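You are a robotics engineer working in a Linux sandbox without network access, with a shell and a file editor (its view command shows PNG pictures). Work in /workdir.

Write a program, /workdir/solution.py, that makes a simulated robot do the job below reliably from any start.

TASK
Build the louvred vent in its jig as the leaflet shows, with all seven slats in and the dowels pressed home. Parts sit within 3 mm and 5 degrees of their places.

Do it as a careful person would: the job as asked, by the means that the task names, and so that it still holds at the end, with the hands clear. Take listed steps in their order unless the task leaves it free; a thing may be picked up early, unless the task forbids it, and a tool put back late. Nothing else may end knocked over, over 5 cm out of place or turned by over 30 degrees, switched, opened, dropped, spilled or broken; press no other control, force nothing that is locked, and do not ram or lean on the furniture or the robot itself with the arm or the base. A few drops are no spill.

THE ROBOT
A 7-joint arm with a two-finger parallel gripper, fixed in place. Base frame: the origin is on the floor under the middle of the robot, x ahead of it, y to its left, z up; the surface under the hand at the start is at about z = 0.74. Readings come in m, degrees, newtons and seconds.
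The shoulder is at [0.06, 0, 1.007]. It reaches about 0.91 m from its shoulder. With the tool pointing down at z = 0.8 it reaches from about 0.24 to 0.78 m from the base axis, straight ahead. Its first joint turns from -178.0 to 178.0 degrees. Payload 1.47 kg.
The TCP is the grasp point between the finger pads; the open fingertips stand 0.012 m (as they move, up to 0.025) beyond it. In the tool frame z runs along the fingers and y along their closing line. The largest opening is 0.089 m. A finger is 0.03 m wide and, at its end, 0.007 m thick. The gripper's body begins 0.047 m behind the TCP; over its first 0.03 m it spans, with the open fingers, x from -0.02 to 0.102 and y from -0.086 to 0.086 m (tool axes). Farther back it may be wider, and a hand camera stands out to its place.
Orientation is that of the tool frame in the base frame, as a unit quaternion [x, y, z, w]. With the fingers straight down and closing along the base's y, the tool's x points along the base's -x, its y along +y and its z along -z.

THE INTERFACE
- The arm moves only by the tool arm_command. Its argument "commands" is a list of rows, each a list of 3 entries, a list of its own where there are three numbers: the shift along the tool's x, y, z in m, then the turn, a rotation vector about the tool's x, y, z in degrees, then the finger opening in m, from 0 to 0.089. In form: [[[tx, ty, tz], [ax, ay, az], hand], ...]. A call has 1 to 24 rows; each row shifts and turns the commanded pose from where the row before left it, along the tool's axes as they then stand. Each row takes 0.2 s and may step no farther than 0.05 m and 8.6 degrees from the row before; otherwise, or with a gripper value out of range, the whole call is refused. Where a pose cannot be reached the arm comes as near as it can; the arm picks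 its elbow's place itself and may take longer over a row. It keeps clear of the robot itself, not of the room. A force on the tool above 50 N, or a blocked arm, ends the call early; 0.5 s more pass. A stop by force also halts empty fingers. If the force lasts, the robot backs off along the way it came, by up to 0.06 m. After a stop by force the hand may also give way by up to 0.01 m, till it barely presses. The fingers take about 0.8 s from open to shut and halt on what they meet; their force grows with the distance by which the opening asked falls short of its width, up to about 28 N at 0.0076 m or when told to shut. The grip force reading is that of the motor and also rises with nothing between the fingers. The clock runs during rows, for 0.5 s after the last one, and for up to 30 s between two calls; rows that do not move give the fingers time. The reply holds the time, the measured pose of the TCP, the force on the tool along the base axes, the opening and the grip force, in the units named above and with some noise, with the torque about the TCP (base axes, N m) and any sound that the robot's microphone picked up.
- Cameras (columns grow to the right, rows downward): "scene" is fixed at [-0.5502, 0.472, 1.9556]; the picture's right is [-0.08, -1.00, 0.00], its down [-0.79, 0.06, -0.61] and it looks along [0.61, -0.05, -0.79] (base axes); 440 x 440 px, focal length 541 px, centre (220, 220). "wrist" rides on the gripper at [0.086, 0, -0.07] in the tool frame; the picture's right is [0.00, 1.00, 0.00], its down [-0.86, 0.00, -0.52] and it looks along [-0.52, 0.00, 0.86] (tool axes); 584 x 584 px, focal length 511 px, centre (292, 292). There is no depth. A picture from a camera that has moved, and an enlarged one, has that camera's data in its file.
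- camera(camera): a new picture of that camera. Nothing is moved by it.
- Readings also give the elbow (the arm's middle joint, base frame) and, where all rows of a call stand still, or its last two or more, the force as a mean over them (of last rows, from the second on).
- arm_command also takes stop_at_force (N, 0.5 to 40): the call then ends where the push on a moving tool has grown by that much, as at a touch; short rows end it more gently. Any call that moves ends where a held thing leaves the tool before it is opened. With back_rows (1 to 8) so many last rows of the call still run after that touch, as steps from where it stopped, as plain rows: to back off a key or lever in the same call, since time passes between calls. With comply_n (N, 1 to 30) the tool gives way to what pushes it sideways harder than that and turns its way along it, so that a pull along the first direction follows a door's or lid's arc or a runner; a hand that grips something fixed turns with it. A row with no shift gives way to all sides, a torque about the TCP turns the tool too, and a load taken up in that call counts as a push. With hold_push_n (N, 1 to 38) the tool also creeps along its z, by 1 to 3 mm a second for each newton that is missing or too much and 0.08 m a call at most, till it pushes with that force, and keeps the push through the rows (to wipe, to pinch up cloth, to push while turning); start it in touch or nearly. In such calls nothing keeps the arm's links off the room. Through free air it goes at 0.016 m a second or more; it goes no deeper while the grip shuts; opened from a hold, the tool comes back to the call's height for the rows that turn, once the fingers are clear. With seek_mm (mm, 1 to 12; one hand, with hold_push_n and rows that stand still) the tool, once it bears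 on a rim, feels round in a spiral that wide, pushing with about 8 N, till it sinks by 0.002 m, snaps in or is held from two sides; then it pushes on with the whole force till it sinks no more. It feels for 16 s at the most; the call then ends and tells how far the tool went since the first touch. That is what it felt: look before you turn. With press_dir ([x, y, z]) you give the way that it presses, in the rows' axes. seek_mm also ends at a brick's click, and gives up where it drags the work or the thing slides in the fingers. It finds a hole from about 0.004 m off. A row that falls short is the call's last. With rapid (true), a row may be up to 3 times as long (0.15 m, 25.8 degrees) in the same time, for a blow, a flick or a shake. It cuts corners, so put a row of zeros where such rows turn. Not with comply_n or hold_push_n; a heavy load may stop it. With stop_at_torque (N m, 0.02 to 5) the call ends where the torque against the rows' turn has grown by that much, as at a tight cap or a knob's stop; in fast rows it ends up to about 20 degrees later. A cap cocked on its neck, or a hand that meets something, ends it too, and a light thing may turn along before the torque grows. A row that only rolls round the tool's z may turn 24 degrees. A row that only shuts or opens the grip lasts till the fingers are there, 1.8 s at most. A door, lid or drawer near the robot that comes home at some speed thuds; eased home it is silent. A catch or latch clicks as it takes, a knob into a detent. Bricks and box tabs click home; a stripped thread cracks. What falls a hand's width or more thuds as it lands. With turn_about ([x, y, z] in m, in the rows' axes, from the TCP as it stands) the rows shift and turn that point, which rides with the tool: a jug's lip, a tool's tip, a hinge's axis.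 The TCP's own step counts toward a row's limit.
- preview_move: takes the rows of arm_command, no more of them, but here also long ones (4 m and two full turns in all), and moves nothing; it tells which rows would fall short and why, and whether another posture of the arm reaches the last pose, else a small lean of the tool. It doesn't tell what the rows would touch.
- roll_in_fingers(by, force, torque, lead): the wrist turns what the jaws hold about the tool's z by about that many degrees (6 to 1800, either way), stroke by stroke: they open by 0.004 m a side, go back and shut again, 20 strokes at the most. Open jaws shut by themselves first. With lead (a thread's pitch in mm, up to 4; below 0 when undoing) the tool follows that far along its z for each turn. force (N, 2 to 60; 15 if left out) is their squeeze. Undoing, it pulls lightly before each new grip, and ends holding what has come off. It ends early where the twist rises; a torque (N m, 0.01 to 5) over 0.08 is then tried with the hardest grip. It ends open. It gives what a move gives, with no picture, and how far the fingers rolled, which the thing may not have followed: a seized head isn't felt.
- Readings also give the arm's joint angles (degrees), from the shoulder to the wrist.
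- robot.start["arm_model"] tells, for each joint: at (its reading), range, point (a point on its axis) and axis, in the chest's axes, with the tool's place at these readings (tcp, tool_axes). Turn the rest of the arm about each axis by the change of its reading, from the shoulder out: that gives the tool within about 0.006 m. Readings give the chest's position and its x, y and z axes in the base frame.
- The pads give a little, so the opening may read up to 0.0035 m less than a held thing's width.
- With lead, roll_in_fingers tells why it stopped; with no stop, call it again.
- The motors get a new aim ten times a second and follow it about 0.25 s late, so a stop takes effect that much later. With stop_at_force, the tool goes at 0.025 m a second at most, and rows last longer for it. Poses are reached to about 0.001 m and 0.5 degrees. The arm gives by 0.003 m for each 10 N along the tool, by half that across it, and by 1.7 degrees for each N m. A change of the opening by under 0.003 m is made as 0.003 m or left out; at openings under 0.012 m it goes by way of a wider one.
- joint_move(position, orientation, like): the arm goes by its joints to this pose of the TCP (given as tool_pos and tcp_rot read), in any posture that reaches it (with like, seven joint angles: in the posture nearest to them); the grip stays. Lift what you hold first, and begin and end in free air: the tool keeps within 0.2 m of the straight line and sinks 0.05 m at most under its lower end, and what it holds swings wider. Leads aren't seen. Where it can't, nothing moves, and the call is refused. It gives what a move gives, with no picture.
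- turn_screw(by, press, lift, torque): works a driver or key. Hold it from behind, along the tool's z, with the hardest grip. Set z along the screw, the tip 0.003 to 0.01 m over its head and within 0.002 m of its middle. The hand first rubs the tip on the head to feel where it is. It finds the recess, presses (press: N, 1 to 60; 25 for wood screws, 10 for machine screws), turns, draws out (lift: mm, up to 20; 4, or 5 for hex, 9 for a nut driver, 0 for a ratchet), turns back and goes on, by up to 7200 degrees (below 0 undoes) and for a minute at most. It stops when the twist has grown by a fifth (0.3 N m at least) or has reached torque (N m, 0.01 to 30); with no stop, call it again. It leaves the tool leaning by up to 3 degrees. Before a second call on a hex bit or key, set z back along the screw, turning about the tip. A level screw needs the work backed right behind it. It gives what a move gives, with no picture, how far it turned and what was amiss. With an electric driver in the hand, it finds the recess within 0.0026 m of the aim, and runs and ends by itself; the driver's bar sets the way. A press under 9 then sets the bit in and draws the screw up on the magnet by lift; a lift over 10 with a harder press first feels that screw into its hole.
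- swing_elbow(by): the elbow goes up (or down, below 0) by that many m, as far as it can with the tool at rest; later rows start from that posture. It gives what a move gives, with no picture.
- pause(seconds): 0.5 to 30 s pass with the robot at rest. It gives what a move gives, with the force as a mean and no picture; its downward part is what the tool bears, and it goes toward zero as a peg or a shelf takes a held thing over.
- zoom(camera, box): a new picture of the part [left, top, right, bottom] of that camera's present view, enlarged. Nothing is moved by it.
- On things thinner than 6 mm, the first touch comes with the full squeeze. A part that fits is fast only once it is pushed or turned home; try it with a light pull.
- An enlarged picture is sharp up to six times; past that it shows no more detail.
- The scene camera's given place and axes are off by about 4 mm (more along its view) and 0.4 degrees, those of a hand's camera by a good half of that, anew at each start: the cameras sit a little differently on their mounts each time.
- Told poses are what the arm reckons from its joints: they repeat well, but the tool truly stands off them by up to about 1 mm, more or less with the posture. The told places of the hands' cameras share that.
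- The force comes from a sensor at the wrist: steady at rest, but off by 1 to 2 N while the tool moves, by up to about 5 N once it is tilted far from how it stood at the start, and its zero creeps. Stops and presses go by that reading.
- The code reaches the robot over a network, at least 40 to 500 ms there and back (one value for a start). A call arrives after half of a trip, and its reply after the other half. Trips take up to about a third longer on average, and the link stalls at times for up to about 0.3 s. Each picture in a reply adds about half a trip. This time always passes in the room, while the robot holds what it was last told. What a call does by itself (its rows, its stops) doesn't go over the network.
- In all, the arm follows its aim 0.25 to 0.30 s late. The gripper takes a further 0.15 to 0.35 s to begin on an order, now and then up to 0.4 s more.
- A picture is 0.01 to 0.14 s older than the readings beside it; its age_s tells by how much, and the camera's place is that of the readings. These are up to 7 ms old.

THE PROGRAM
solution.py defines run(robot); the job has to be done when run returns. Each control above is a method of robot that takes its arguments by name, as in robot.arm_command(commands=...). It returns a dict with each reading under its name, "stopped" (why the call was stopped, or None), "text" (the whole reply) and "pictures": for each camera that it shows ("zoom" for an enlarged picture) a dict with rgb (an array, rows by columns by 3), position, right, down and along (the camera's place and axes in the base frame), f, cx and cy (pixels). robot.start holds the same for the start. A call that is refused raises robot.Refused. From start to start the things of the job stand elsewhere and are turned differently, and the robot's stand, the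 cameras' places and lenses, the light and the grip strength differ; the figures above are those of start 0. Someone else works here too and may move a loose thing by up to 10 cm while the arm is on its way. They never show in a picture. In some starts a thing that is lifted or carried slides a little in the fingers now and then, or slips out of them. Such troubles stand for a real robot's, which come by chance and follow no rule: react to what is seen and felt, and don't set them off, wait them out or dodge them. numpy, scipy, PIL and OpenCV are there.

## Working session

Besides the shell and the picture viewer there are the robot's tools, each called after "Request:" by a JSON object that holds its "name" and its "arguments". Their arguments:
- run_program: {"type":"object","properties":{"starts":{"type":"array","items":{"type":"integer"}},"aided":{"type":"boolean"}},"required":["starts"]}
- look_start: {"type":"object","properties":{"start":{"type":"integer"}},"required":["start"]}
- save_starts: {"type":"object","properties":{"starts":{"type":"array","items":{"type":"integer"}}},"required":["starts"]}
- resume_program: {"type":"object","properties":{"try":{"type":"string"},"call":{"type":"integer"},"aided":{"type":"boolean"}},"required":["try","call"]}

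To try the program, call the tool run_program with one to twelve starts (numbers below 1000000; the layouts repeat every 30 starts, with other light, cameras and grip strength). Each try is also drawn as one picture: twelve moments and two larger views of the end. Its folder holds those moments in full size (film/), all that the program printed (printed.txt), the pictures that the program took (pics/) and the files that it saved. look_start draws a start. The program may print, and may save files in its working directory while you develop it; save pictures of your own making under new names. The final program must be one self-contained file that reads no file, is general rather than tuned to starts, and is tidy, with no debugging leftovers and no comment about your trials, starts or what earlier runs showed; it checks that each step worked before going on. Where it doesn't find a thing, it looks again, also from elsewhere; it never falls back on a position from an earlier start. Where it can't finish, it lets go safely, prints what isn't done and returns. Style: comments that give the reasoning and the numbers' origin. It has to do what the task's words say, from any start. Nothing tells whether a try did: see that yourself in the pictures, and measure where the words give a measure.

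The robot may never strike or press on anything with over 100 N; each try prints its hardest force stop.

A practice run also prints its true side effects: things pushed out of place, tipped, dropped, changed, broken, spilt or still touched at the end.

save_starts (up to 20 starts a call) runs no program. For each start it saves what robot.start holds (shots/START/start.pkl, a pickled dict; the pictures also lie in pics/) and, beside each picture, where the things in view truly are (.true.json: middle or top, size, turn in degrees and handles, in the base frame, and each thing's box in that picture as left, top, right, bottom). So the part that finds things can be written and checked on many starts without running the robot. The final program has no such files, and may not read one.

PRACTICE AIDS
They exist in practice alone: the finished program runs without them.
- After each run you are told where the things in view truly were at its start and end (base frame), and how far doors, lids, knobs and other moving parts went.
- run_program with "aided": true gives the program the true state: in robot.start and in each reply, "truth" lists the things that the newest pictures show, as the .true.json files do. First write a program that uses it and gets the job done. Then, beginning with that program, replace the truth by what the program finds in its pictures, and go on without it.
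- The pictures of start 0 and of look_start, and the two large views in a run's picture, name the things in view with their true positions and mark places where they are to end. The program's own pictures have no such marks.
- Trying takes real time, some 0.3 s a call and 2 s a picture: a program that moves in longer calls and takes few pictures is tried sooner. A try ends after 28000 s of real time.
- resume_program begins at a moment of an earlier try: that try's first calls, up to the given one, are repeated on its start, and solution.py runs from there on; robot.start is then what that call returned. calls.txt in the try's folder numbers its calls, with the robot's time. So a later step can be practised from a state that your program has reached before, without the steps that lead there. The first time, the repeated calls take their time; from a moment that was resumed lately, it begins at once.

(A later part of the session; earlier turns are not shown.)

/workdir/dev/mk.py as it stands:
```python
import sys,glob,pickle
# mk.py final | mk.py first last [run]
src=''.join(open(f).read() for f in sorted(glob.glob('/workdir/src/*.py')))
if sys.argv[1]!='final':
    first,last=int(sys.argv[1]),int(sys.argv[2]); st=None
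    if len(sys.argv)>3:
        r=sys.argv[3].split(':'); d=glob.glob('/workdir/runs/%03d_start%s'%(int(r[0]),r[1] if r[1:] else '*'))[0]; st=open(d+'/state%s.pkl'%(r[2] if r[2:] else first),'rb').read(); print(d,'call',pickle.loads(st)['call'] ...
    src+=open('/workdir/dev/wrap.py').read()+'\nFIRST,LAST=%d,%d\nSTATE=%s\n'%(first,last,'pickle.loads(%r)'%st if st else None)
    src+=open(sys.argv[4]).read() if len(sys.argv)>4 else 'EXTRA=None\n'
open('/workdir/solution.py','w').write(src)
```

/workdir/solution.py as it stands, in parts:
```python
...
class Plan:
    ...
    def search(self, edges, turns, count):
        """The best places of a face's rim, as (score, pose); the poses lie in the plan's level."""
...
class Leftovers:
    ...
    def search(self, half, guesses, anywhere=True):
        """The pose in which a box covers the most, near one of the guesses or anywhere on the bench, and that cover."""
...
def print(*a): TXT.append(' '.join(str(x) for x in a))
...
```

Request:
{"name": "run_program", "arguments": {"starts": [135,136,137,138,139,150,151,152,153,154,155,156]}}

```text
start 135: the program ran to its end; ended at 1115 s after 587 calls; force stops 0; side effects: none; picture: runs/044_start135/film.png
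truly, at the start (base frame, m): jamb middle [0.479, 0.43, 0.763], turned 8.0 degrees; end rail middle [0.403, -0.202, 0.763], turned -179.0 degrees; cover strip middle [0.5, 0.585, 0.747], turned 1.0 degrees; jamb middle [0.476, 0.529, 0.763], turned 177.0 degrees; end rail middle [0.392, 0.019, 0.763], turned 18.0 degrees; cover strip middle [0.558, 0.695, 0.747], turned 174.0 degrees; slat middle [0.647, 0.068, 0.773], turned -81.0 degrees; slat middle [0.617, 0.06, 0.773], turned -81.0 degrees; slat middle [0.586, 0.059, 0.773], turned -81.0 degrees; slat middle [0.556, 0.052, 0.773], turned -81.0 degrees; slat middle [0.525, 0.045, 0.773], turned -81.0 degrees; slat middle [0.494, 0.044, 0.773], turned -81.0 degrees; slat middle [0.464, 0.037, 0.773], turned -81.0 degrees; dowel middle [0.332, 0.128, 0.745], turned -136.0 degrees; dowel middle [0.737, 0.004, 0.745], turned 136.0 degrees; dowel middle [0.741, -0.1, 0.745], turned 107.0 degrees
truly, at the end (base frame, m): jamb middle [0.5, 0.342, 0.775], turned 180.0 degrees; end rail middle [0.631, 0.259, 0.775], turned 180.0 degrees; cover strip middle [0.5, 0.346, 0.805], turned 0.0 degrees; jamb middle [0.5, 0.178, 0.775], turned 180.0 degrees; end rail middle [0.369, 0.259, 0.775], turned 0.0 degrees; cover strip middle [0.5, 0.174, 0.805], turned 180.0 degrees; slat middle [0.593, 0.26, 0.777], turned 90.0 degrees; slat middle [0.562, 0.26, 0.777], turned 90.0 degrees; slat middle [0.531, 0.26, 0.777], turned 90.0 degrees; slat middle [0.5, 0.259, 0.777], turned 90.0 degrees; slat middle [0.469, 0.26, 0.777], turned 90.0 degrees; slat middle [0.438, 0.26, 0.777], turned 90.0 degrees; slat middle [0.407, 0.26, 0.777], turned 90.0 degrees; dowel middle [0.395, 0.346, 0.797], turned 177.0 degrees; dowel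 middle [0.605, 0.345, 0.797], turned -160.0 degrees; dowel middle [0.395, 0.174, 0.797], turned 9.0 degrees
END call 587 t 1114.8 real 1789

start 136: the program ran to its end; ended at 1088 s after 560 calls; force stops 0; side effects: none; picture: runs/044_start136/film.png
truly, at the start (base frame, m): jamb middle [0.406, 0.569, 0.763], turned 133.0 degrees; end rail middle [0.348, 0.135, 0.763], turned -141.0 degrees; cover strip middle [0.076, 0.686, 0.747], turned 36.0 degrees; jamb middle [0.105, 0.545, 0.763], turned -132.0 degrees; end rail middle [0.419, 0.146, 0.763], turned 46.0 degrees; cover strip middle [0.172, 0.514, 0.747], turned 50.0 degrees; slat middle [0.566, 0.361, 0.773], turned -44.0 degrees; slat middle [0.546, 0.338, 0.773], turned -44.0 degrees; slat middle [0.522, 0.318, 0.773], turned -44.0 degrees; slat middle [0.501, 0.294, 0.773], turned -44.0 degrees; slat middle [0.481, 0.271, 0.773], turned -44.0 degrees; slat middle [0.457, 0.251, 0.773], turned -44.0 degrees; slat middle [0.437, 0.228, 0.773], turned -44.0 degrees; dowel middle [0.494, 0.005, 0.745], turned -68.0 degrees; dowel middle [0.33, 0.225, 0.745], turned -148.0 degrees; dowel middle [0.694, 0.281, 0.745], turned -145.0 degrees
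truly, at the end (base frame, m): jamb middle [0.253, 0.455, 0.775], turned -135.0 degrees; end rail middle [0.219, 0.303, 0.775], turned -135.0 degrees; cover strip middle [0.372, 0.336, 0.805], turned -135.0 degrees; jamb middle [0.37, 0.338, 0.775], turned -135.0 degrees; end rail middle [0.404, 0.489, 0.775], turned 45.0 degrees; cover strip middle [0.251, 0.457, 0.805], turned 45.0 degrees; slat middle [0.377, 0.462, 0.777], turned 135.0 degrees; slat middle [0.355, 0.44, 0.777], turned 135.0 degrees; slat middle [0.333, 0.418, 0.777], turned 135.0 degrees; slat middle [0.312, 0.396, 0.777], turned 135.0 degrees; slat middle [0.29, 0.374, 0.777], turned 135.0 degrees; slat middle [0.268, 0.352, 0.777], turned 135.0 degrees; slat middle [0.246, 0.33, 0.777], turned 135.0 degrees; dowel middle [0.325, 0.531, 0.797], turned 43.0 degrees; dowel middle [0.446, 0.41, 0.797], turned 49.0 degrees; dowel middle [0.177, 0.383, 0.797], turned -131.0 degrees
END call 560 t 1087.8 real 1740

start 137: the program ran to its end; ended at 1329 s after 628 calls; force stops 0; side effects: none; picture: runs/044_start137/film.png
truly, at the start (base frame, m): jamb middle [0.427, 0.349, 0.763], turned 176.0 degrees; end rail middle [0.296, -0.093, 0.763], turned 1.0 degrees; cover strip middle [0.535, 0.489, 0.747], turned -176.0 degrees; jamb middle [0.423, 0.415, 0.763], turned 179.0 degrees; end rail middle [0.351, -0.047, 0.763], turned -3.0 degrees; cover strip middle [0.565, 0.608, 0.747], turned -159.0 degrees; slat middle [0.595, -0.09, 0.773], turned -90.0 degrees; slat middle [0.564, -0.092, 0.773], turned -90.0 degrees; slat middle [0.533, -0.088, 0.773], turned -90.0 degrees; slat middle [0.502, -0.09, 0.773], turned -90.0 degrees; slat middle [0.471, -0.092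, 0.773], turned -90.0 degrees; slat middle [0.44, -0.088, 0.773], turned -90.0 degrees; slat middle [0.409, -0.09, 0.773], turned -90.0 degrees; dowel middle [0.376, -0.21, 0.745], turned 158.0 degrees; dowel middle [0.646, -0.287, 0.745], turned 19.0 degrees; dowel middle [0.67, -0.094, 0.745], turned -160.0 degrees
truly, at the end (base frame, m): jamb middle [0.45, 0.242, 0.775], turned 180.0 degrees; end rail middle [0.319, 0.16, 0.775], turned 180.0 degrees; cover strip middle [0.45, 0.246, 0.805], turned 180.0 degrees; jamb middle [0.45, 0.078, 0.775], turned 180.0 degrees; end rail middle [0.581, 0.16, 0.775], turned 0.0 degrees; cover strip middle [0.45, 0.074, 0.805], turned 0.0 degrees; slat middle [0.543, 0.159, 0.777], turned 90.0 degrees; slat middle [0.512, 0.16, 0.777], turned 90.0 degrees; slat middle [0.481, 0.16, 0.777], turned 90.0 degrees; slat middle [0.45, 0.16, 0.777], turned 90.0 degrees; slat middle [0.419, 0.159, 0.777], turned 90.0 degrees; slat middle [0.388, 0.16, 0.777], turned 90.0 degrees; slat middle [0.357, 0.16, 0.777], turned 90.0 degrees; dowel middle [0.345, 0.246, 0.797], turned -5.0 degrees; dowel middle [0.555, 0.246, 0.797], turned -2.0 degrees; dowel middle [0.345, 0.074, 0.797], turned -168.0 degrees
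Trouble: the fingers did not close on the dowel.; END call 628 t 1328.6 real 1994

start 138: the program ran to its end; ended at 1105 s after 564 calls; force stops 0; side effects: none; picture: runs/044_start138/film.png
truly, at the start (base frame, m): jamb middle [0.201, 0.46, 0.763], turned -126.0 degrees; end rail middle [0.415, 0.076, 0.763], turned 36.0 degrees; cover strip middle [0.117, 0.59, 0.747], turned 46.0 degrees; jamb middle [0.198, 0.575, 0.763], turned -131.0 degrees; end rail middle [0.454, 0.167, 0.763], turned 28.0 degrees; cover strip middle [0.069, 0.635, 0.747], turned 40.0 degrees; slat middle [0.628, 0.348, 0.773], turned -42.0 degrees; slat middle [0.609, 0.324, 0.773], turned -42.0 degrees; slat middle [0.585, 0.303, 0.773], turned -42.0 degrees; slat middle [0.566, 0.279, 0.773], turned -42.0 degrees; slat middle [0.546, 0.255, 0.773], turned -42.0 degrees; slat middle [0.523, 0.235, 0.773], turned -42.0 degrees; slat middle [0.503, 0.211, 0.773], turned -42.0 degrees; dowel middle [0.619, 0.148, 0.745], turned 17.0 degrees; dowel middle [0.759, 0.305, 0.745], turned 136.0 degrees; dowel middle [0.562, 0.091, 0.745], turned -84.0 degrees
truly, at the end (base frame, m): jamb middle [0.288, 0.419, 0.775], turned -135.0 degrees; end rail middle [0.254, 0.268, 0.775], turned 45.0 degrees; cover strip middle [0.286, 0.422, 0.805], turned 45.0 degrees; jamb middle [0.405, 0.303, 0.775], turned -135.0 degrees; end rail middle [0.439, 0.453, 0.775], turned 45.0 degrees; cover strip middle [0.408, 0.3, 0.805], turned 45.0 degrees; slat middle [0.413, 0.426, 0.777], turned 135.0 degrees; slat middle [0.39, 0.404, 0.777], turned 135.0 degrees; slat middle [0.369, 0.382, 0.777], turned 135.0 degrees; slat middle [0.347, 0.36, 0.777], turned 135.0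 degrees; slat middle [0.325, 0.338, 0.777], turned 135.0 degrees; slat middle [0.303, 0.317, 0.777], turned 135.0 degrees; slat middle [0.281, 0.294, 0.777], turned 135.0 degrees; dowel middle [0.36, 0.496, 0.797], turned -141.0 degrees; dowel middle [0.333, 0.226, 0.797], turned 56.0 degrees; dowel middle [0.482, 0.374, 0.797], turned -144.0 degrees
END call 564 t 1104.8 real 1824

start 139: the program ran to its end; ended at 1260 s after 619 calls; force stops 0; side effects: none; picture: runs/044_start139/film.png
truly, at the start (base frame, m): jamb middle [0.187, 0.573, 0.763], turned -124.0 degrees; end rail middle [0.453, 0.109, 0.763], turned -141.0 degrees; cover strip middle [0.059, 0.673, 0.747], turned 44.0 degrees; jamb middle [0.125, 0.657, 0.763], turned 44.0 degrees; end rail middle [0.4, 0.236, 0.763], turned 43.0 degrees; cover strip middle [0.062, 0.799, 0.747], turned 38.0 degrees; slat middle [0.595, 0.393, 0.773], turned -41.0 degrees; slat middle [0.576, 0.369, 0.773], turned -41.0 degrees; slat middle [0.553, 0.348, 0.773], turned -41.0 degrees; slat middle [0.534, 0.324, 0.773], turned -41.0 degrees; slat middle [0.515, 0.299, 0.773], turned -41.0 degrees; slat middle [0.491, 0.278, 0.773], turned -41.0 degrees; slat middle [0.472, 0.254, 0.773], turned -41.0 degrees; dowel middle [0.327, 0.241, 0.745], turned 97.0 degrees; dowel middle [0.512, 0.115, 0.745], turned 75.0 degrees; dowel middle [0.498, 0.454, 0.745], turned -32.0 degrees
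truly, at the end (base frame, m): jamb middle [0.253, 0.524, 0.775], turned -135.0 degrees; end rail middle [0.218, 0.374, 0.775], turned -135.0 degrees; cover strip middle [0.25, 0.527, 0.805], turned 45.0 degrees; jamb middle [0.37, 0.409, 0.775], turned -135.0 degrees; end rail middle [0.404, 0.559, 0.775], turned 45.0 degrees; cover strip middle [0.372, 0.406, 0.805], turned 45.0 degrees; slat middle [0.377, 0.532, 0.777], turned 135.0 degrees; slat middle [0.355, 0.51, 0.777], turned 135.0 degrees; slat middle [0.333, 0.488, 0.777], turned 135.0 degrees; slat middle [0.311, 0.467, 0.777], turned 135.0 degrees; slat middle [0.289, 0.445, 0.777], turned 135.0 degrees; slat middle [0.267, 0.423, 0.777], turned 135.0 degrees; slat middle [0.245, 0.401, 0.777], turned 135.0 degrees; dowel middle [0.176, 0.453, 0.797], turned 48.0 degrees; dowel middle [0.325, 0.601, 0.797], turned 70.0 degrees; dowel middle [0.446, 0.481, 0.797], turned -133.0 degrees
END call 619 t 1259.7 real 1932

start 150: the program ran to its end; ended at 1116 s after 589 calls; force stops 0; side effects: none; picture: runs/044_start150/film.png
truly, at the start (base frame, m): jamb middle [0.227, 0.441, 0.763], turned -137.0 degrees; end rail middle [0.417, 0.106, 0.763], turned 55.0 degrees; cover strip middle [0.097, 0.594, 0.747], turned -137.0 degrees; jamb middle [0.265, 0.621, 0.763], turned 56.0 degrees; end rail middle [0.543, -0.032, 0.763], turned 167.0 degrees; cover strip middle [0.113, 0.751, 0.747], turned 45.0 degrees; slat middle [0.626, 0.286, 0.773], turned -45.0 degrees; slat middle [0.605, 0.263, 0.773], turned -45.0 degrees; slat middle [0.58, 0.244, 0.773], turned -45.0 degrees; slat middle [0.56, 0.221, 0.773], turned -45.0 degrees; slat middle [0.539, 0.197, 0.773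], turned -45.0 degrees; slat middle [0.515, 0.178, 0.773], turned -45.0 degrees; slat middle [0.494, 0.155, 0.773], turned -45.0 degrees; dowel middle [0.357, 0.192, 0.745], turned 132.0 degrees; dowel middle [0.696, 0.191, 0.745], turned -138.0 degrees; dowel middle [0.744, 0.023, 0.745], turned 51.0 degrees
truly, at the end (base frame, m): jamb middle [0.288, 0.419, 0.775], turned -135.0 degrees; end rail middle [0.254, 0.268, 0.775], turned 45.0 degrees; cover strip middle [0.285, 0.422, 0.805], turned -135.0 degrees; jamb middle [0.405, 0.303, 0.775], turned -135.0 degrees; end rail middle [0.439, 0.453, 0.775], turned -135.0 degrees; cover strip middle [0.408, 0.3, 0.805], turned -135.0 degrees; slat middle [0.412, 0.427, 0.777], turned 135.0 degrees; slat middle [0.39, 0.404, 0.777], turned 135.0 degrees; slat middle [0.368, 0.383, 0.777], turned 135.0 degrees; slat middle [0.346, 0.361, 0.777], turned 135.0 degrees; slat middle [0.325, 0.338, 0.777], turned 135.0 degrees; slat middle [0.303, 0.317, 0.777], turned 135.0 degrees; slat middle [0.281, 0.295, 0.777], turned 135.0 degrees; dowel middle [0.333, 0.226, 0.797], turned -165.0 degrees; dowel middle [0.211, 0.347, 0.797], turned 34.0 degrees; dowel middle [0.36, 0.496, 0.797], turned -143.0 degrees
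END call 589 t 1116.2 real 1772

start 151: the program ran to its end; ended at 1223 s after 592 calls; force stops 0; side effects: none; picture: runs/044_start151/film.png
truly, at the start (base frame, m): jamb middle [0.18, 0.566, 0.763], turned -137.0 degrees; end rail middle [0.36, 0.195, 0.763], turned -120.0 degrees; cover strip middle [0.151, 0.747, 0.747], turned 51.0 degrees; jamb middle [0.128, 0.605, 0.763], turned -131.0 degrees; end rail middle [0.414, 0.216, 0.763], turned 46.0 degrees; cover strip middle [-0.053, 0.763, 0.747], turned -169.0 degrees; slat middle [0.598, 0.36, 0.773], turned -55.0 degrees; slat middle [0.574, 0.341, 0.773], turned -55.0 degrees; slat middle [0.546, 0.326, 0.773], turned -55.0 degrees; slat middle [0.522, 0.307, 0.773], turned -55.0 degrees; slat middle [0.498, 0.287, 0.773], turned -55.0 degrees; slat middle [0.47, 0.273, 0.773], turned -55.0 degrees; slat middle [0.446, 0.253, 0.773], turned -55.0 degrees; dowel middle [0.651, 0.157, 0.745], turned -13.0 degrees; dowel middle [0.503, 0.134, 0.745], turned -84.0 degrees; dowel middle [0.446, 0.412, 0.745], turned -2.0 degrees
truly, at the end (base frame, m): jamb middle [0.253, 0.525, 0.775], turned -135.0 degrees; end rail middle [0.219, 0.374, 0.775], turned -135.0 degrees; cover strip middle [0.251, 0.528, 0.805], turned 45.0 degrees; jamb middle [0.37, 0.409, 0.775], turned -135.0 degrees; end rail middle [0.404, 0.559, 0.775], turned 45.0 degrees; cover strip middle [0.372, 0.406, 0.805], turned -135.0 degrees; slat middle [0.377, 0.532, 0.777], turned 135.0 degrees; slat middle [0.356, 0.51, 0.777], turned 135.0 degrees; slat middle [0.333, 0.489, 0.777], turned 135.0 degrees; slat middle [0.311, 0.467, 0.777], turned 135.0 degrees; slat middle [0.29, 0.445, 0.777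], turned 135.0 degrees; slat middle [0.267, 0.423, 0.777], turned 135.0 degrees; slat middle [0.246, 0.401, 0.777], turned 135.0 degrees; dowel middle [0.447, 0.48, 0.797], turned 37.0 degrees; dowel middle [0.298, 0.332, 0.797], turned -138.0 degrees; dowel middle [0.177, 0.453, 0.797], turned 51.0 degrees
END call 592 t 1222.5 real 1895

start 152: the program ran to its end; ended at 1306 s after 615 calls; force stops 0; side effects: none; picture: runs/044_start152/film.png
truly, at the start (base frame, m): jamb middle [0.411, 0.221, 0.763], turned 172.0 degrees; end rail middle [0.283, -0.209, 0.763], turned -172.0 degrees; cover strip middle [0.41, 0.365, 0.747], turned 9.0 degrees; jamb middle [0.486, 0.516, 0.763], turned -175.0 degrees; end rail middle [0.339, -0.163, 0.763], turned 7.0 degrees; cover strip middle [0.44, 0.447, 0.747], turned 2.0 degrees; slat middle [0.523, -0.179, 0.773], turned -87.0 degrees; slat middle [0.492, -0.182, 0.773], turned -87.0 degrees; slat middle [0.461, -0.185, 0.773], turned -87.0 degrees; slat middle [0.43, -0.183, 0.773], turned -87.0 degrees; slat middle [0.399, -0.186, 0.773], turned -87.0 degrees; dowel middle [0.542, -0.447, 0.745], turned -117.0 degrees
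truly, at the end (base frame, m): jamb middle [0.45, 0.142, 0.775], turned 180.0 degrees; end rail middle [0.319, 0.06, 0.775], turned 0.0 degrees; cover strip middle [0.45, 0.146, 0.805], turned 0.0 degrees; jamb middle [0.45, -0.022, 0.775], turned -180.0 degrees; end rail middle [0.581, 0.059, 0.775], turned 0.0 degrees; cover strip middle [0.45, -0.026, 0.805], turned 0.0 degrees; slat middle [0.543, 0.06, 0.777], turned 90.0 degrees; slat middle [0.512, 0.06, 0.777], turned 90.0 degrees; slat middle [0.481, 0.059, 0.777], turned 90.0 degrees; slat middle [0.45, 0.059, 0.777], turned 90.0 degrees; slat middle [0.419, 0.06, 0.777], turned 90.0 degrees; slat middle [0.388, 0.06, 0.777], turned 90.0 degrees; slat middle [0.357, 0.059, 0.777], turned 90.0 degrees; dowel middle [0.345, -0.026, 0.797], turned -172.0 degrees; dowel middle [0.555, -0.026, 0.797], turned -172.0 degrees; dowel middle [0.555, 0.145, 0.797], turned -172.0 degrees
END call 615 t 1305.7 real 1973

start 153: the program ran to its end; ended at 1212 s after 626 calls; force stops 0; side effects: none; picture: runs/044_start153/film.png
truly, at the start (base frame, m): jamb middle [0.239, 0.486, 0.763], turned 38.0 degrees; end rail middle [0.405, 0.096, 0.763], turned -4.0 degrees; cover strip middle [0.176, 0.629, 0.747], turned 43.0 degrees; jamb middle [0.203, 0.553, 0.763], turned -131.0 degrees; end rail middle [0.54, 0.001, 0.763], turned 29.0 degrees; cover strip middle [0.029, 0.729, 0.747], turned 178.0 degrees; slat middle [0.632, 0.269, 0.773], turned -51.0 degrees; slat middle [0.609, 0.248, 0.773], turned -51.0 degrees; slat middle [0.583, 0.231, 0.773], turned -51.0 degrees; slat middle [0.56, 0.21, 0.773], turned -51.0 degrees; slat middle [0.537, 0.189, 0.773], turned -51.0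 degrees; slat middle [0.511, 0.172, 0.773], turned -51.0 degrees; slat middle [0.488, 0.151, 0.773], turned -51.0 degrees; dowel middle [0.608, 0.368, 0.745], turned 74.0 degrees; dowel middle [0.421, 0.248, 0.745], turned 157.0 degrees; dowel middle [0.669, 0.335, 0.745], turned 175.0 degrees
truly, at the end (base frame, m): jamb middle [0.289, 0.419, 0.775], turned -135.0 degrees; end rail middle [0.254, 0.268, 0.775], turned 45.0 degrees; cover strip middle [0.287, 0.421, 0.805], turned 45.0 degrees; jamb middle [0.405, 0.303, 0.775], turned -135.0 degrees; end rail middle [0.44, 0.453, 0.775], turned 45.0 degrees; cover strip middle [0.408, 0.3, 0.805], turned 45.0 degrees; slat middle [0.412, 0.427, 0.777], turned 135.0 degrees; slat middle [0.391, 0.404, 0.777], turned 135.0 degrees; slat middle [0.369, 0.382, 0.777], turned 135.0 degrees; slat middle [0.347, 0.361, 0.777], turned 135.0 degrees; slat middle [0.325, 0.339, 0.777], turned 135.0 degrees; slat middle [0.303, 0.316, 0.777], turned 135.0 degrees; slat middle [0.281, 0.295, 0.777], turned 135.0 degrees; dowel middle [0.482, 0.375, 0.797], turned 47.0 degrees; dowel middle [0.333, 0.226, 0.797], turned -120.0 degrees; dowel middle [0.36, 0.496, 0.797], turned -135.0 degrees
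Trouble: the part slipped out of the fingers.; END call 626 t 1211.4 real 1869

start 154: the program ran to its end; ended at 966 s after 540 calls; force stops 0; side effects: none; picture: runs/044_start154/film.png
truly, at the start (base frame, m): jamb middle [0.217, 0.429, 0.763], turned -138.0 degrees; end rail middle [0.413, 0.074, 0.763], turned 44.0 degrees; cover strip middle [0.099, 0.558, 0.747], turned 46.0 degrees; jamb middle [0.214, 0.517, 0.763], turned -128.0 degrees; end rail middle [0.503, 0.043, 0.763], turned 43.0 degrees; cover strip middle [0.189, 0.741, 0.747], turned 47.0 degrees; slat middle [0.608, 0.277, 0.773], turned -37.0 degrees; slat middle [0.591, 0.251, 0.773], turned -37.0 degrees; slat middle [0.569, 0.229, 0.773], turned -37.0 degrees; slat middle [0.552, 0.203, 0.773], turned -37.0 degrees; slat middle [0.535, 0.177, 0.773], turned -37.0 degrees; slat middle [0.513, 0.155, 0.773], turned -37.0 degrees; slat middle [0.496, 0.129, 0.773], turned -37.0 degrees; dowel middle [0.698, 0.405, 0.745], turned -32.0 degrees; dowel middle [0.698, 0.324, 0.745], turned 92.0 degrees; dowel middle [0.395, 0.155, 0.745], turned 80.0 degrees
truly, at the end (base frame, m): jamb middle [0.288, 0.419, 0.775], turned -135.0 degrees; end rail middle [0.254, 0.268, 0.775], turned 45.0 degrees; cover strip middle [0.286, 0.422, 0.805], turned 45.0 degrees; jamb middle [0.405, 0.303, 0.775], turned -135.0 degrees; end rail middle [0.439, 0.453, 0.775], turned 45.0 degrees; cover strip middle [0.407, 0.3, 0.805], turned -135.0 degrees; slat middle [0.413, 0.426, 0.777], turned 135.0 degrees; slat middle [0.391, 0.404, 0.777], turned 135.0 degrees; slat middle [0.369, 0.382, 0.777], turned 135.0 degrees; slat middle [0.346, 0.361, 0.777], turned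 135.0 degrees; slat middle [0.325, 0.338, 0.777], turned 135.0 degrees; slat middle [0.303, 0.316, 0.777], turned 135.0 degrees; slat middle [0.281, 0.295, 0.777], turned 135.0 degrees; dowel middle [0.482, 0.374, 0.797], turned -143.0 degrees; dowel middle [0.333, 0.226, 0.797], turned 37.0 degrees; dowel middle [0.36, 0.495, 0.797], turned 47.0 degrees
END call 540 t 966.1 real 1592

start 155: the program ran to its end; ended at 1290 s after 604 calls; force stops 0; side effects: none; picture: runs/044_start155/film.png
truly, at the start (base frame, m): jamb middle [0.112, 0.541, 0.763], turned -131.0 degrees; end rail middle [0.38, 0.104, 0.763], turned -142.0 degrees; cover strip middle [0.03, 0.631, 0.747], turned 45.0 degrees; jamb middle [0.069, 0.59, 0.763], turned -137.0 degrees; end rail middle [0.421, 0.166, 0.763], turned 52.0 degrees; cover strip middle [-0.012, 0.705, 0.747], turned 55.0 degrees; slat middle [0.607, 0.358, 0.773], turned -65.0 degrees; slat middle [0.579, 0.343, 0.773], turned -65.0 degrees; slat middle [0.55, 0.333, 0.773], turned -65.0 degrees; slat middle [0.523, 0.318, 0.773], turned -65.0 degrees; slat middle [0.496, 0.303, 0.773], turned -65.0 degrees; slat middle [0.466, 0.293, 0.773], turned -65.0 degrees; slat middle [0.439, 0.278, 0.773], turned -65.0 degrees; dowel middle [0.529, 0.036, 0.745], turned 99.0 degrees; dowel middle [0.62, 0.122, 0.745], turned -63.0 degrees; dowel middle [0.352, 0.25, 0.745], turned -19.0 degrees
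truly, at the end (base frame, m): jamb middle [0.218, 0.49, 0.775], turned -135.0 degrees; end rail middle [0.183, 0.339, 0.775], turned -135.0 degrees; cover strip middle [0.216, 0.493, 0.805], turned 45.0 degrees; jamb middle [0.334, 0.374, 0.775], turned -135.0 degrees; end rail middle [0.369, 0.524, 0.775], turned 45.0 degrees; cover strip middle [0.337, 0.371, 0.805], turned 45.0 degrees; slat middle [0.342, 0.497, 0.777], turned 135.0 degrees; slat middle [0.32, 0.475, 0.777], turned 135.0 degrees; slat middle [0.298, 0.453, 0.777], turned 135.0 degrees; slat middle [0.276, 0.432, 0.777], turned 135.0 degrees; slat middle [0.254, 0.41, 0.777], turned 135.0 degrees; slat middle [0.232, 0.387, 0.777], turned 135.0 degrees; slat middle [0.21, 0.366, 0.777], turned 135.0 degrees; dowel middle [0.263, 0.297, 0.797], turned -127.0 degrees; dowel middle [0.411, 0.445, 0.797], turned -135.0 degrees; dowel middle [0.29, 0.567, 0.797], turned 51.0 degrees
END call 604 t 1289.1 real 1990

start 156: the program ran to its end; ended at 1155 s after 579 calls; force stops 0; side effects: none; picture: runs/044_start156/film.png
truly, at the start (base frame, m): jamb middle [0.18, 0.504, 0.763], turned 43.0 degrees; end rail middle [0.322, 0.127, 0.763], turned 43.0 degrees; cover strip middle [0.081, 0.626, 0.747], turned 46.0 degrees; jamb middle [0.173, 0.616, 0.763], turned -144.0 degrees; end rail middle [0.594, -0.031, 0.763], turned 129.0 degrees; cover strip middle [0.006, 0.665, 0.747], turned -133.0 degrees; slat middle [0.601, 0.332, 0.773], turned -52.0 degrees; slat middle [0.578, 0.311, 0.773], turned -52.0 degrees; slat middle [0.551, 0.295, 0.773], turned -52.0 degrees; slat middle [0.528, 0.274, 0.773], turned -52.0 degrees; slat middle [0.504, 0.253, 0.773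], turned -52.0 degrees; slat middle [0.478, 0.237, 0.773], turned -52.0 degrees; slat middle [0.454, 0.217, 0.773], turned -52.0 degrees; dowel middle [0.522, 0.129, 0.745], turned -5.0 degrees; dowel middle [0.718, 0.211, 0.745], turned -132.0 degrees; dowel middle [0.364, 0.219, 0.745], turned 100.0 degrees
truly, at the end (base frame, m): jamb middle [0.253, 0.454, 0.775], turned -135.0 degrees; end rail middle [0.219, 0.303, 0.775], turned 45.0 degrees; cover strip middle [0.251, 0.457, 0.805], turned 45.0 degrees; jamb middle [0.37, 0.338, 0.775], turned -135.0 degrees; end rail middle [0.404, 0.489, 0.775], turned -135.0 degrees; cover strip middle [0.372, 0.336, 0.805], turned -135.0 degrees; slat middle [0.377, 0.462, 0.777], turned 135.0 degrees; slat middle [0.355, 0.44, 0.777], turned 135.0 degrees; slat middle [0.333, 0.418, 0.777], turned 135.0 degrees; slat middle [0.311, 0.396, 0.777], turned 135.0 degrees; slat middle [0.29, 0.374, 0.777], turned 135.0 degrees; slat middle [0.268, 0.352, 0.777], turned 135.0 degrees; slat middle [0.245, 0.331, 0.777], turned 135.0 degrees; dowel middle [0.325, 0.531, 0.797], turned 47.0 degrees; dowel middle [0.298, 0.262, 0.797], turned -142.0 degrees; dowel middle [0.176, 0.383, 0.797], turned 51.0 degrees
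END call 579 t 1154.7 real 1807
```

```bash
cd /workdir && ls runs | tail -14 | tr '\n' ' ' && diff -r src src_bak42 && echo same; grep -c "" src/*.py
```

```text
042_start134 043_start120 044_start135 044_start136 044_start137 044_start138 044_start139 044_start150 044_start151 044_start152 044_start153 044_start154 044_start155 044_start156 same
src/a_head.py:143
src/b_arm.py:229
src/c_eyes.py:298
src/d_parts.py:134
src/e_find.py:227
src/f_plan.py:309
src/g_build.py:874
```

```bash
cd /workdir && python dev/mk.py final && python - <<'E'
import ast,re,collections
s=open('solution.py').read(); t=ast.parse(s)
names=collections.Counter()
for n in ast.walk(t):
    if isinstance(n,ast.Name) and isinstance(n.ctx,ast.Load): names[n.id]+=1
    if isinstance(n,ast.Attribute) and isinstance(n.ctx,ast.Load): names[n.attr]+=1
for n in ast.walk(t):
    if isinstance(n,(ast.FunctionDef,ast.ClassDef)) and not names[n.name] and n.name[0]!='_': print('unused def',n.name)
    if isinstance(n,ast.Name) and isinstance(n.ctx,ast.Store) and not names[n.id] and n.id!='_': print('unused name',n.id,n.lineno)
    if isinstance(n,ast.Attribute) and isinstance(n.ctx,ast.Store) and not names[n.attr]: print('unused attr',n.attr,n.lineno)
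    if isinstance(n,ast.FunctionDef):
        loads={m.id for m in ast.walk(n) if isinstance(m,ast.Name) and isinstance(m.ctx,ast.Load)}
        for a in n.args.args:
            if a.arg not in loads and a.arg!='self': print('unused arg',n.name,a.arg)
        for m in ast.walk(n):
            if isinstance(m,ast.Name) and isinstance(m.ctx,ast.Store) and m.id not in loads and m.id!='_': print('unused local',n.name,m.id)
    if isinstance(n,(ast.Import,ast.ImportFrom)):
        for a in n.names:
            if not names[(a.asname or a.name).split('.')[0]]: print('unused import',a.name)
# defaults never overridden
calls=collections.defaultdict(list)
for n in ast.walk(t):
    if isinstance(n,ast.Call):
        f=n.func.id if isinstance(n.func,ast.Name) else getattr(n.func,'attr',None); calls[f].append(n)
for n in ast.walk(t):
    if isinstance(n,ast.FunctionDef) and n.args.defaults and n.name!='__init__':
        args=[a.arg for a in n.args.args if a.arg!='self']
        for i,a in list(enumerate(args))[-len(n.args.defaults):]:
            if not any(len(c.args)>i or any(isinstance(x,ast.Starred) for x in c.args) or any(k.arg in(a,None) for k in c.keywords) for c in calls[n.name]): print('default never set',n.name,a)
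L=s.split('\n'); print(len(L),'lines; >125:',[(i+1,len(l)) for i,l in enumerate(L) if len(l)>125], '>120:',sum(len(l)>120 for l in L))
print([l.strip() for l in L if re.search(r'\b(trial|run|start \d|tried|debug|TODO|open\()',l) and ('#' in l or '"""' in l)])
E
```

```text
unused def run
unused name DARK 384
2215 lines; >125: [(573, 127), (1290, 129), (1572, 127), (1590, 127), (1792, 126), (1987, 126), (2144, 127)] >120: 25
['# Half of the new trials step along differences of good ones, which follows a narrow ridge.', "self.tried = []                            # the hand's poses at the picks of the present step", "# Only a slat's way in runs across the view; the depth of the other parts is felt.", '"""The grips that can be taken on a thing, but for those that were tried in vain."""', 'self.tried = []   # all that is left is to try the same grips again']
```

View /workdir/runs/044_start150/film.png

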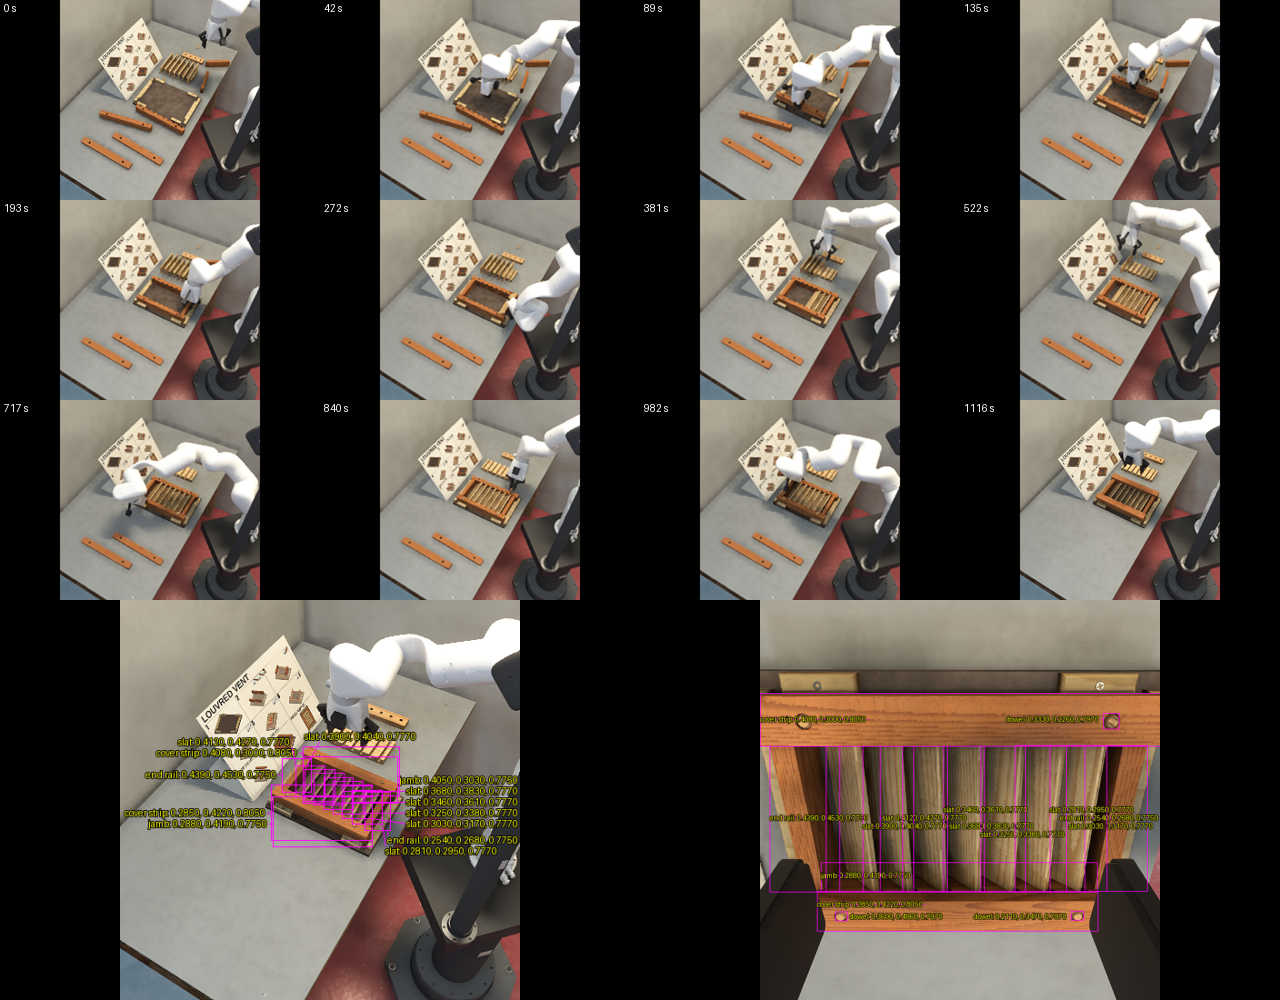

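```bash
cd /workdir && awk 'length>120 {print FILENAME":"FNR": "$0}' src/*.py; grep -n "reach 0\|reach about\|reach 1\|mostly\|measured\b.*#\|# .*measured" src/*.py | cut -c1-170
```

```text
src/b_arm.py:204:             if before is not None and apart(before, now)[0] < 0.5 * MM:   # it rests, so `aim` has drifted from the robot's
src/c_eyes.py:106:                 cv2.fillConvexPoly(self.rgb, cv2.convexHull(self.pixels(points).round().astype(np.int32)), (np.nan,) * 3)
src/c_eyes.py:201:     """Like fit, but None unless that share agrees, and the crosswise edges too; the long ones match anywhere along a thing."""
src/d_parts.py:48:     grooves = [face_edges([(x - 0.00545, 0.023), (x + 0.00545, 0.023), (x + 0.0414, -0.013), (x + 0.036, -0.0184)], 0.012)
src/d_parts.py:93:     (0.0681, 0.009, 0.023), (0.0696, 0.009, 0.019), (0.0751, 0.0057, 0.023), (0.0766, 0.0072, 0.019))]), True, rail_top())
src/d_parts.py:134:                  + [box((0.15, 0.2), (-0.212, 0.212), (-0.004, 0.265)), box((0, 0.2), (-0.212, 0.212), (-0.004, 0.004))])
src/e_find.py:72:     return kind not in JAMB_SIDES or fit(jamb_mouths(JAMB_SIDES[kind]), T, pictures, np.zeros(6), RED, screens)[1] > 0.13
src/f_plan.py:86:     SLAT: carrying(SLAT, (0, 25, 50, 70), (11, 6.2, 5.3), (90, 270)) + carrying(SLAT, (0, 25, 50, 70), (12, 7), (0, 180)),
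src/f_plan.py:226:                 if cost >= best_cost or self.kinematics.solve_from(raised(seat.backed(T, seat.travel), 0.04), q) is None:
src/f_plan.py:259:                     T, q = self.shifted(T, q, apply(flat(*kinematics.shoulder[:2], T[2, 3], bearing), (radius, 0, 0)) - T[:3, 3])
src/f_plan.py:302:         """Poses from start to goal, both (pose, posture), or None. The hand may have to be drawn in to pass the leaflet."""
src/g_build.py:60:         return Hand(self.grip.width, [(self.hold @ shift(*-by * self.grip.way), self.held.kind.half) for by in (0, 0.012)])
src/g_build.py:82:         return Seat(name, kind, top @ shift(z=kind.half[0] - HOLE_DEPTH), lies, HOLE_DEPTH, least=0.012, most=0.006, push=8,
src/g_build.py:217:             # What does not show again may be hidden by a fallen part. It stays listed and is checked when its turn comes.
src/g_build.py:232:         """Look for a part that may lie any way up, first in the survey and then from close by; returns whether it is found."""
src/g_build.py:235:         alike += [] if self.leaflet is None else placed(self.leaflet, LEAFLET_BOXES)   # its drawings have the parts' colours
src/g_build.py:250:                 self.loose.append(Thing(kind, right_way_up(kind, settled(kind, T, self.level), pictures, screens), stray=True))
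src/g_build.py:271:         screens = placed(self.jig, JIG_BOXES) + boxes_of(thing for name, thing in self.built.items() if name != seat.name)
src/g_build.py:348:         if len(self.built) > len(JAMBS) and abs(apply(inv(self.jig), thing.pose[:3, 3])[:2] / JIG_BOXES[0][1][:2]).max() < 1:
src/g_build.py:411:         edges = np.vstack([moved(inv(centre) @ self.built[kind.name].pose, jamb_top(side)) for side, kind in JAMBS.items()])
src/g_build.py:452:         hindered = (stopped or caught(5.5, 0.18)) if seat.kind is SLAT else caught(12 if seat.kind in JAMB_SIDES else 5, 0.25)
src/g_build.py:516:         """The pads hide how a dowel lies in them, so it feels for its hole. Once in, it would lift the jamb if pulled."""
src/g_build.py:577:         spots = [flat(*apply(self.bench, (x, y, kind.half[axis])), heading(self.jig[:3, 0]) + a) for a in range(0, 180, 30)
src/g_build.py:647:         upright, sideways, inverted = ([grip for grip in FALLEN_GRIPS[kind] if round(grip.way[2]) == up] for up in (1, 0, -1))
src/g_build.py:804:                     arm.follow([raised(arm.aim, self.level - self.hand().lowest(arm.aim) - 0.02)], step=0.005, stop_at_force=3)
src/d_parts.py:4:# All sizes were measured in close pictures of the parts. A part's frame lies in its middle, with
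src/d_parts.py:125:# The jig is fixed to a bench in a corner of the room. In the jig's frame, as measured in pictures from above:
src/e_find.py:54:    if score < 0.42:   # other things reach about 0.35, the jig 0.55 and more
src/e_find.py:125:            # Look-alikes reach 0.8 among the red things and 1.2 among the pale; the real ones 1.2 and 1.35 or more.
src/g_build.py:249:            if share > 0.53:   # true parts reach 0.6 and more, look-alikes 0.47
src/g_build.py:330:            if blocked and apart(arm.measured, at)[0] < 2.5 * MM:   # the pads have met what the part lies on
src/g_build.py:387:            # True matches mostly reach 0.6. False ones reach 0.57 far off, where the grain shows small.
```

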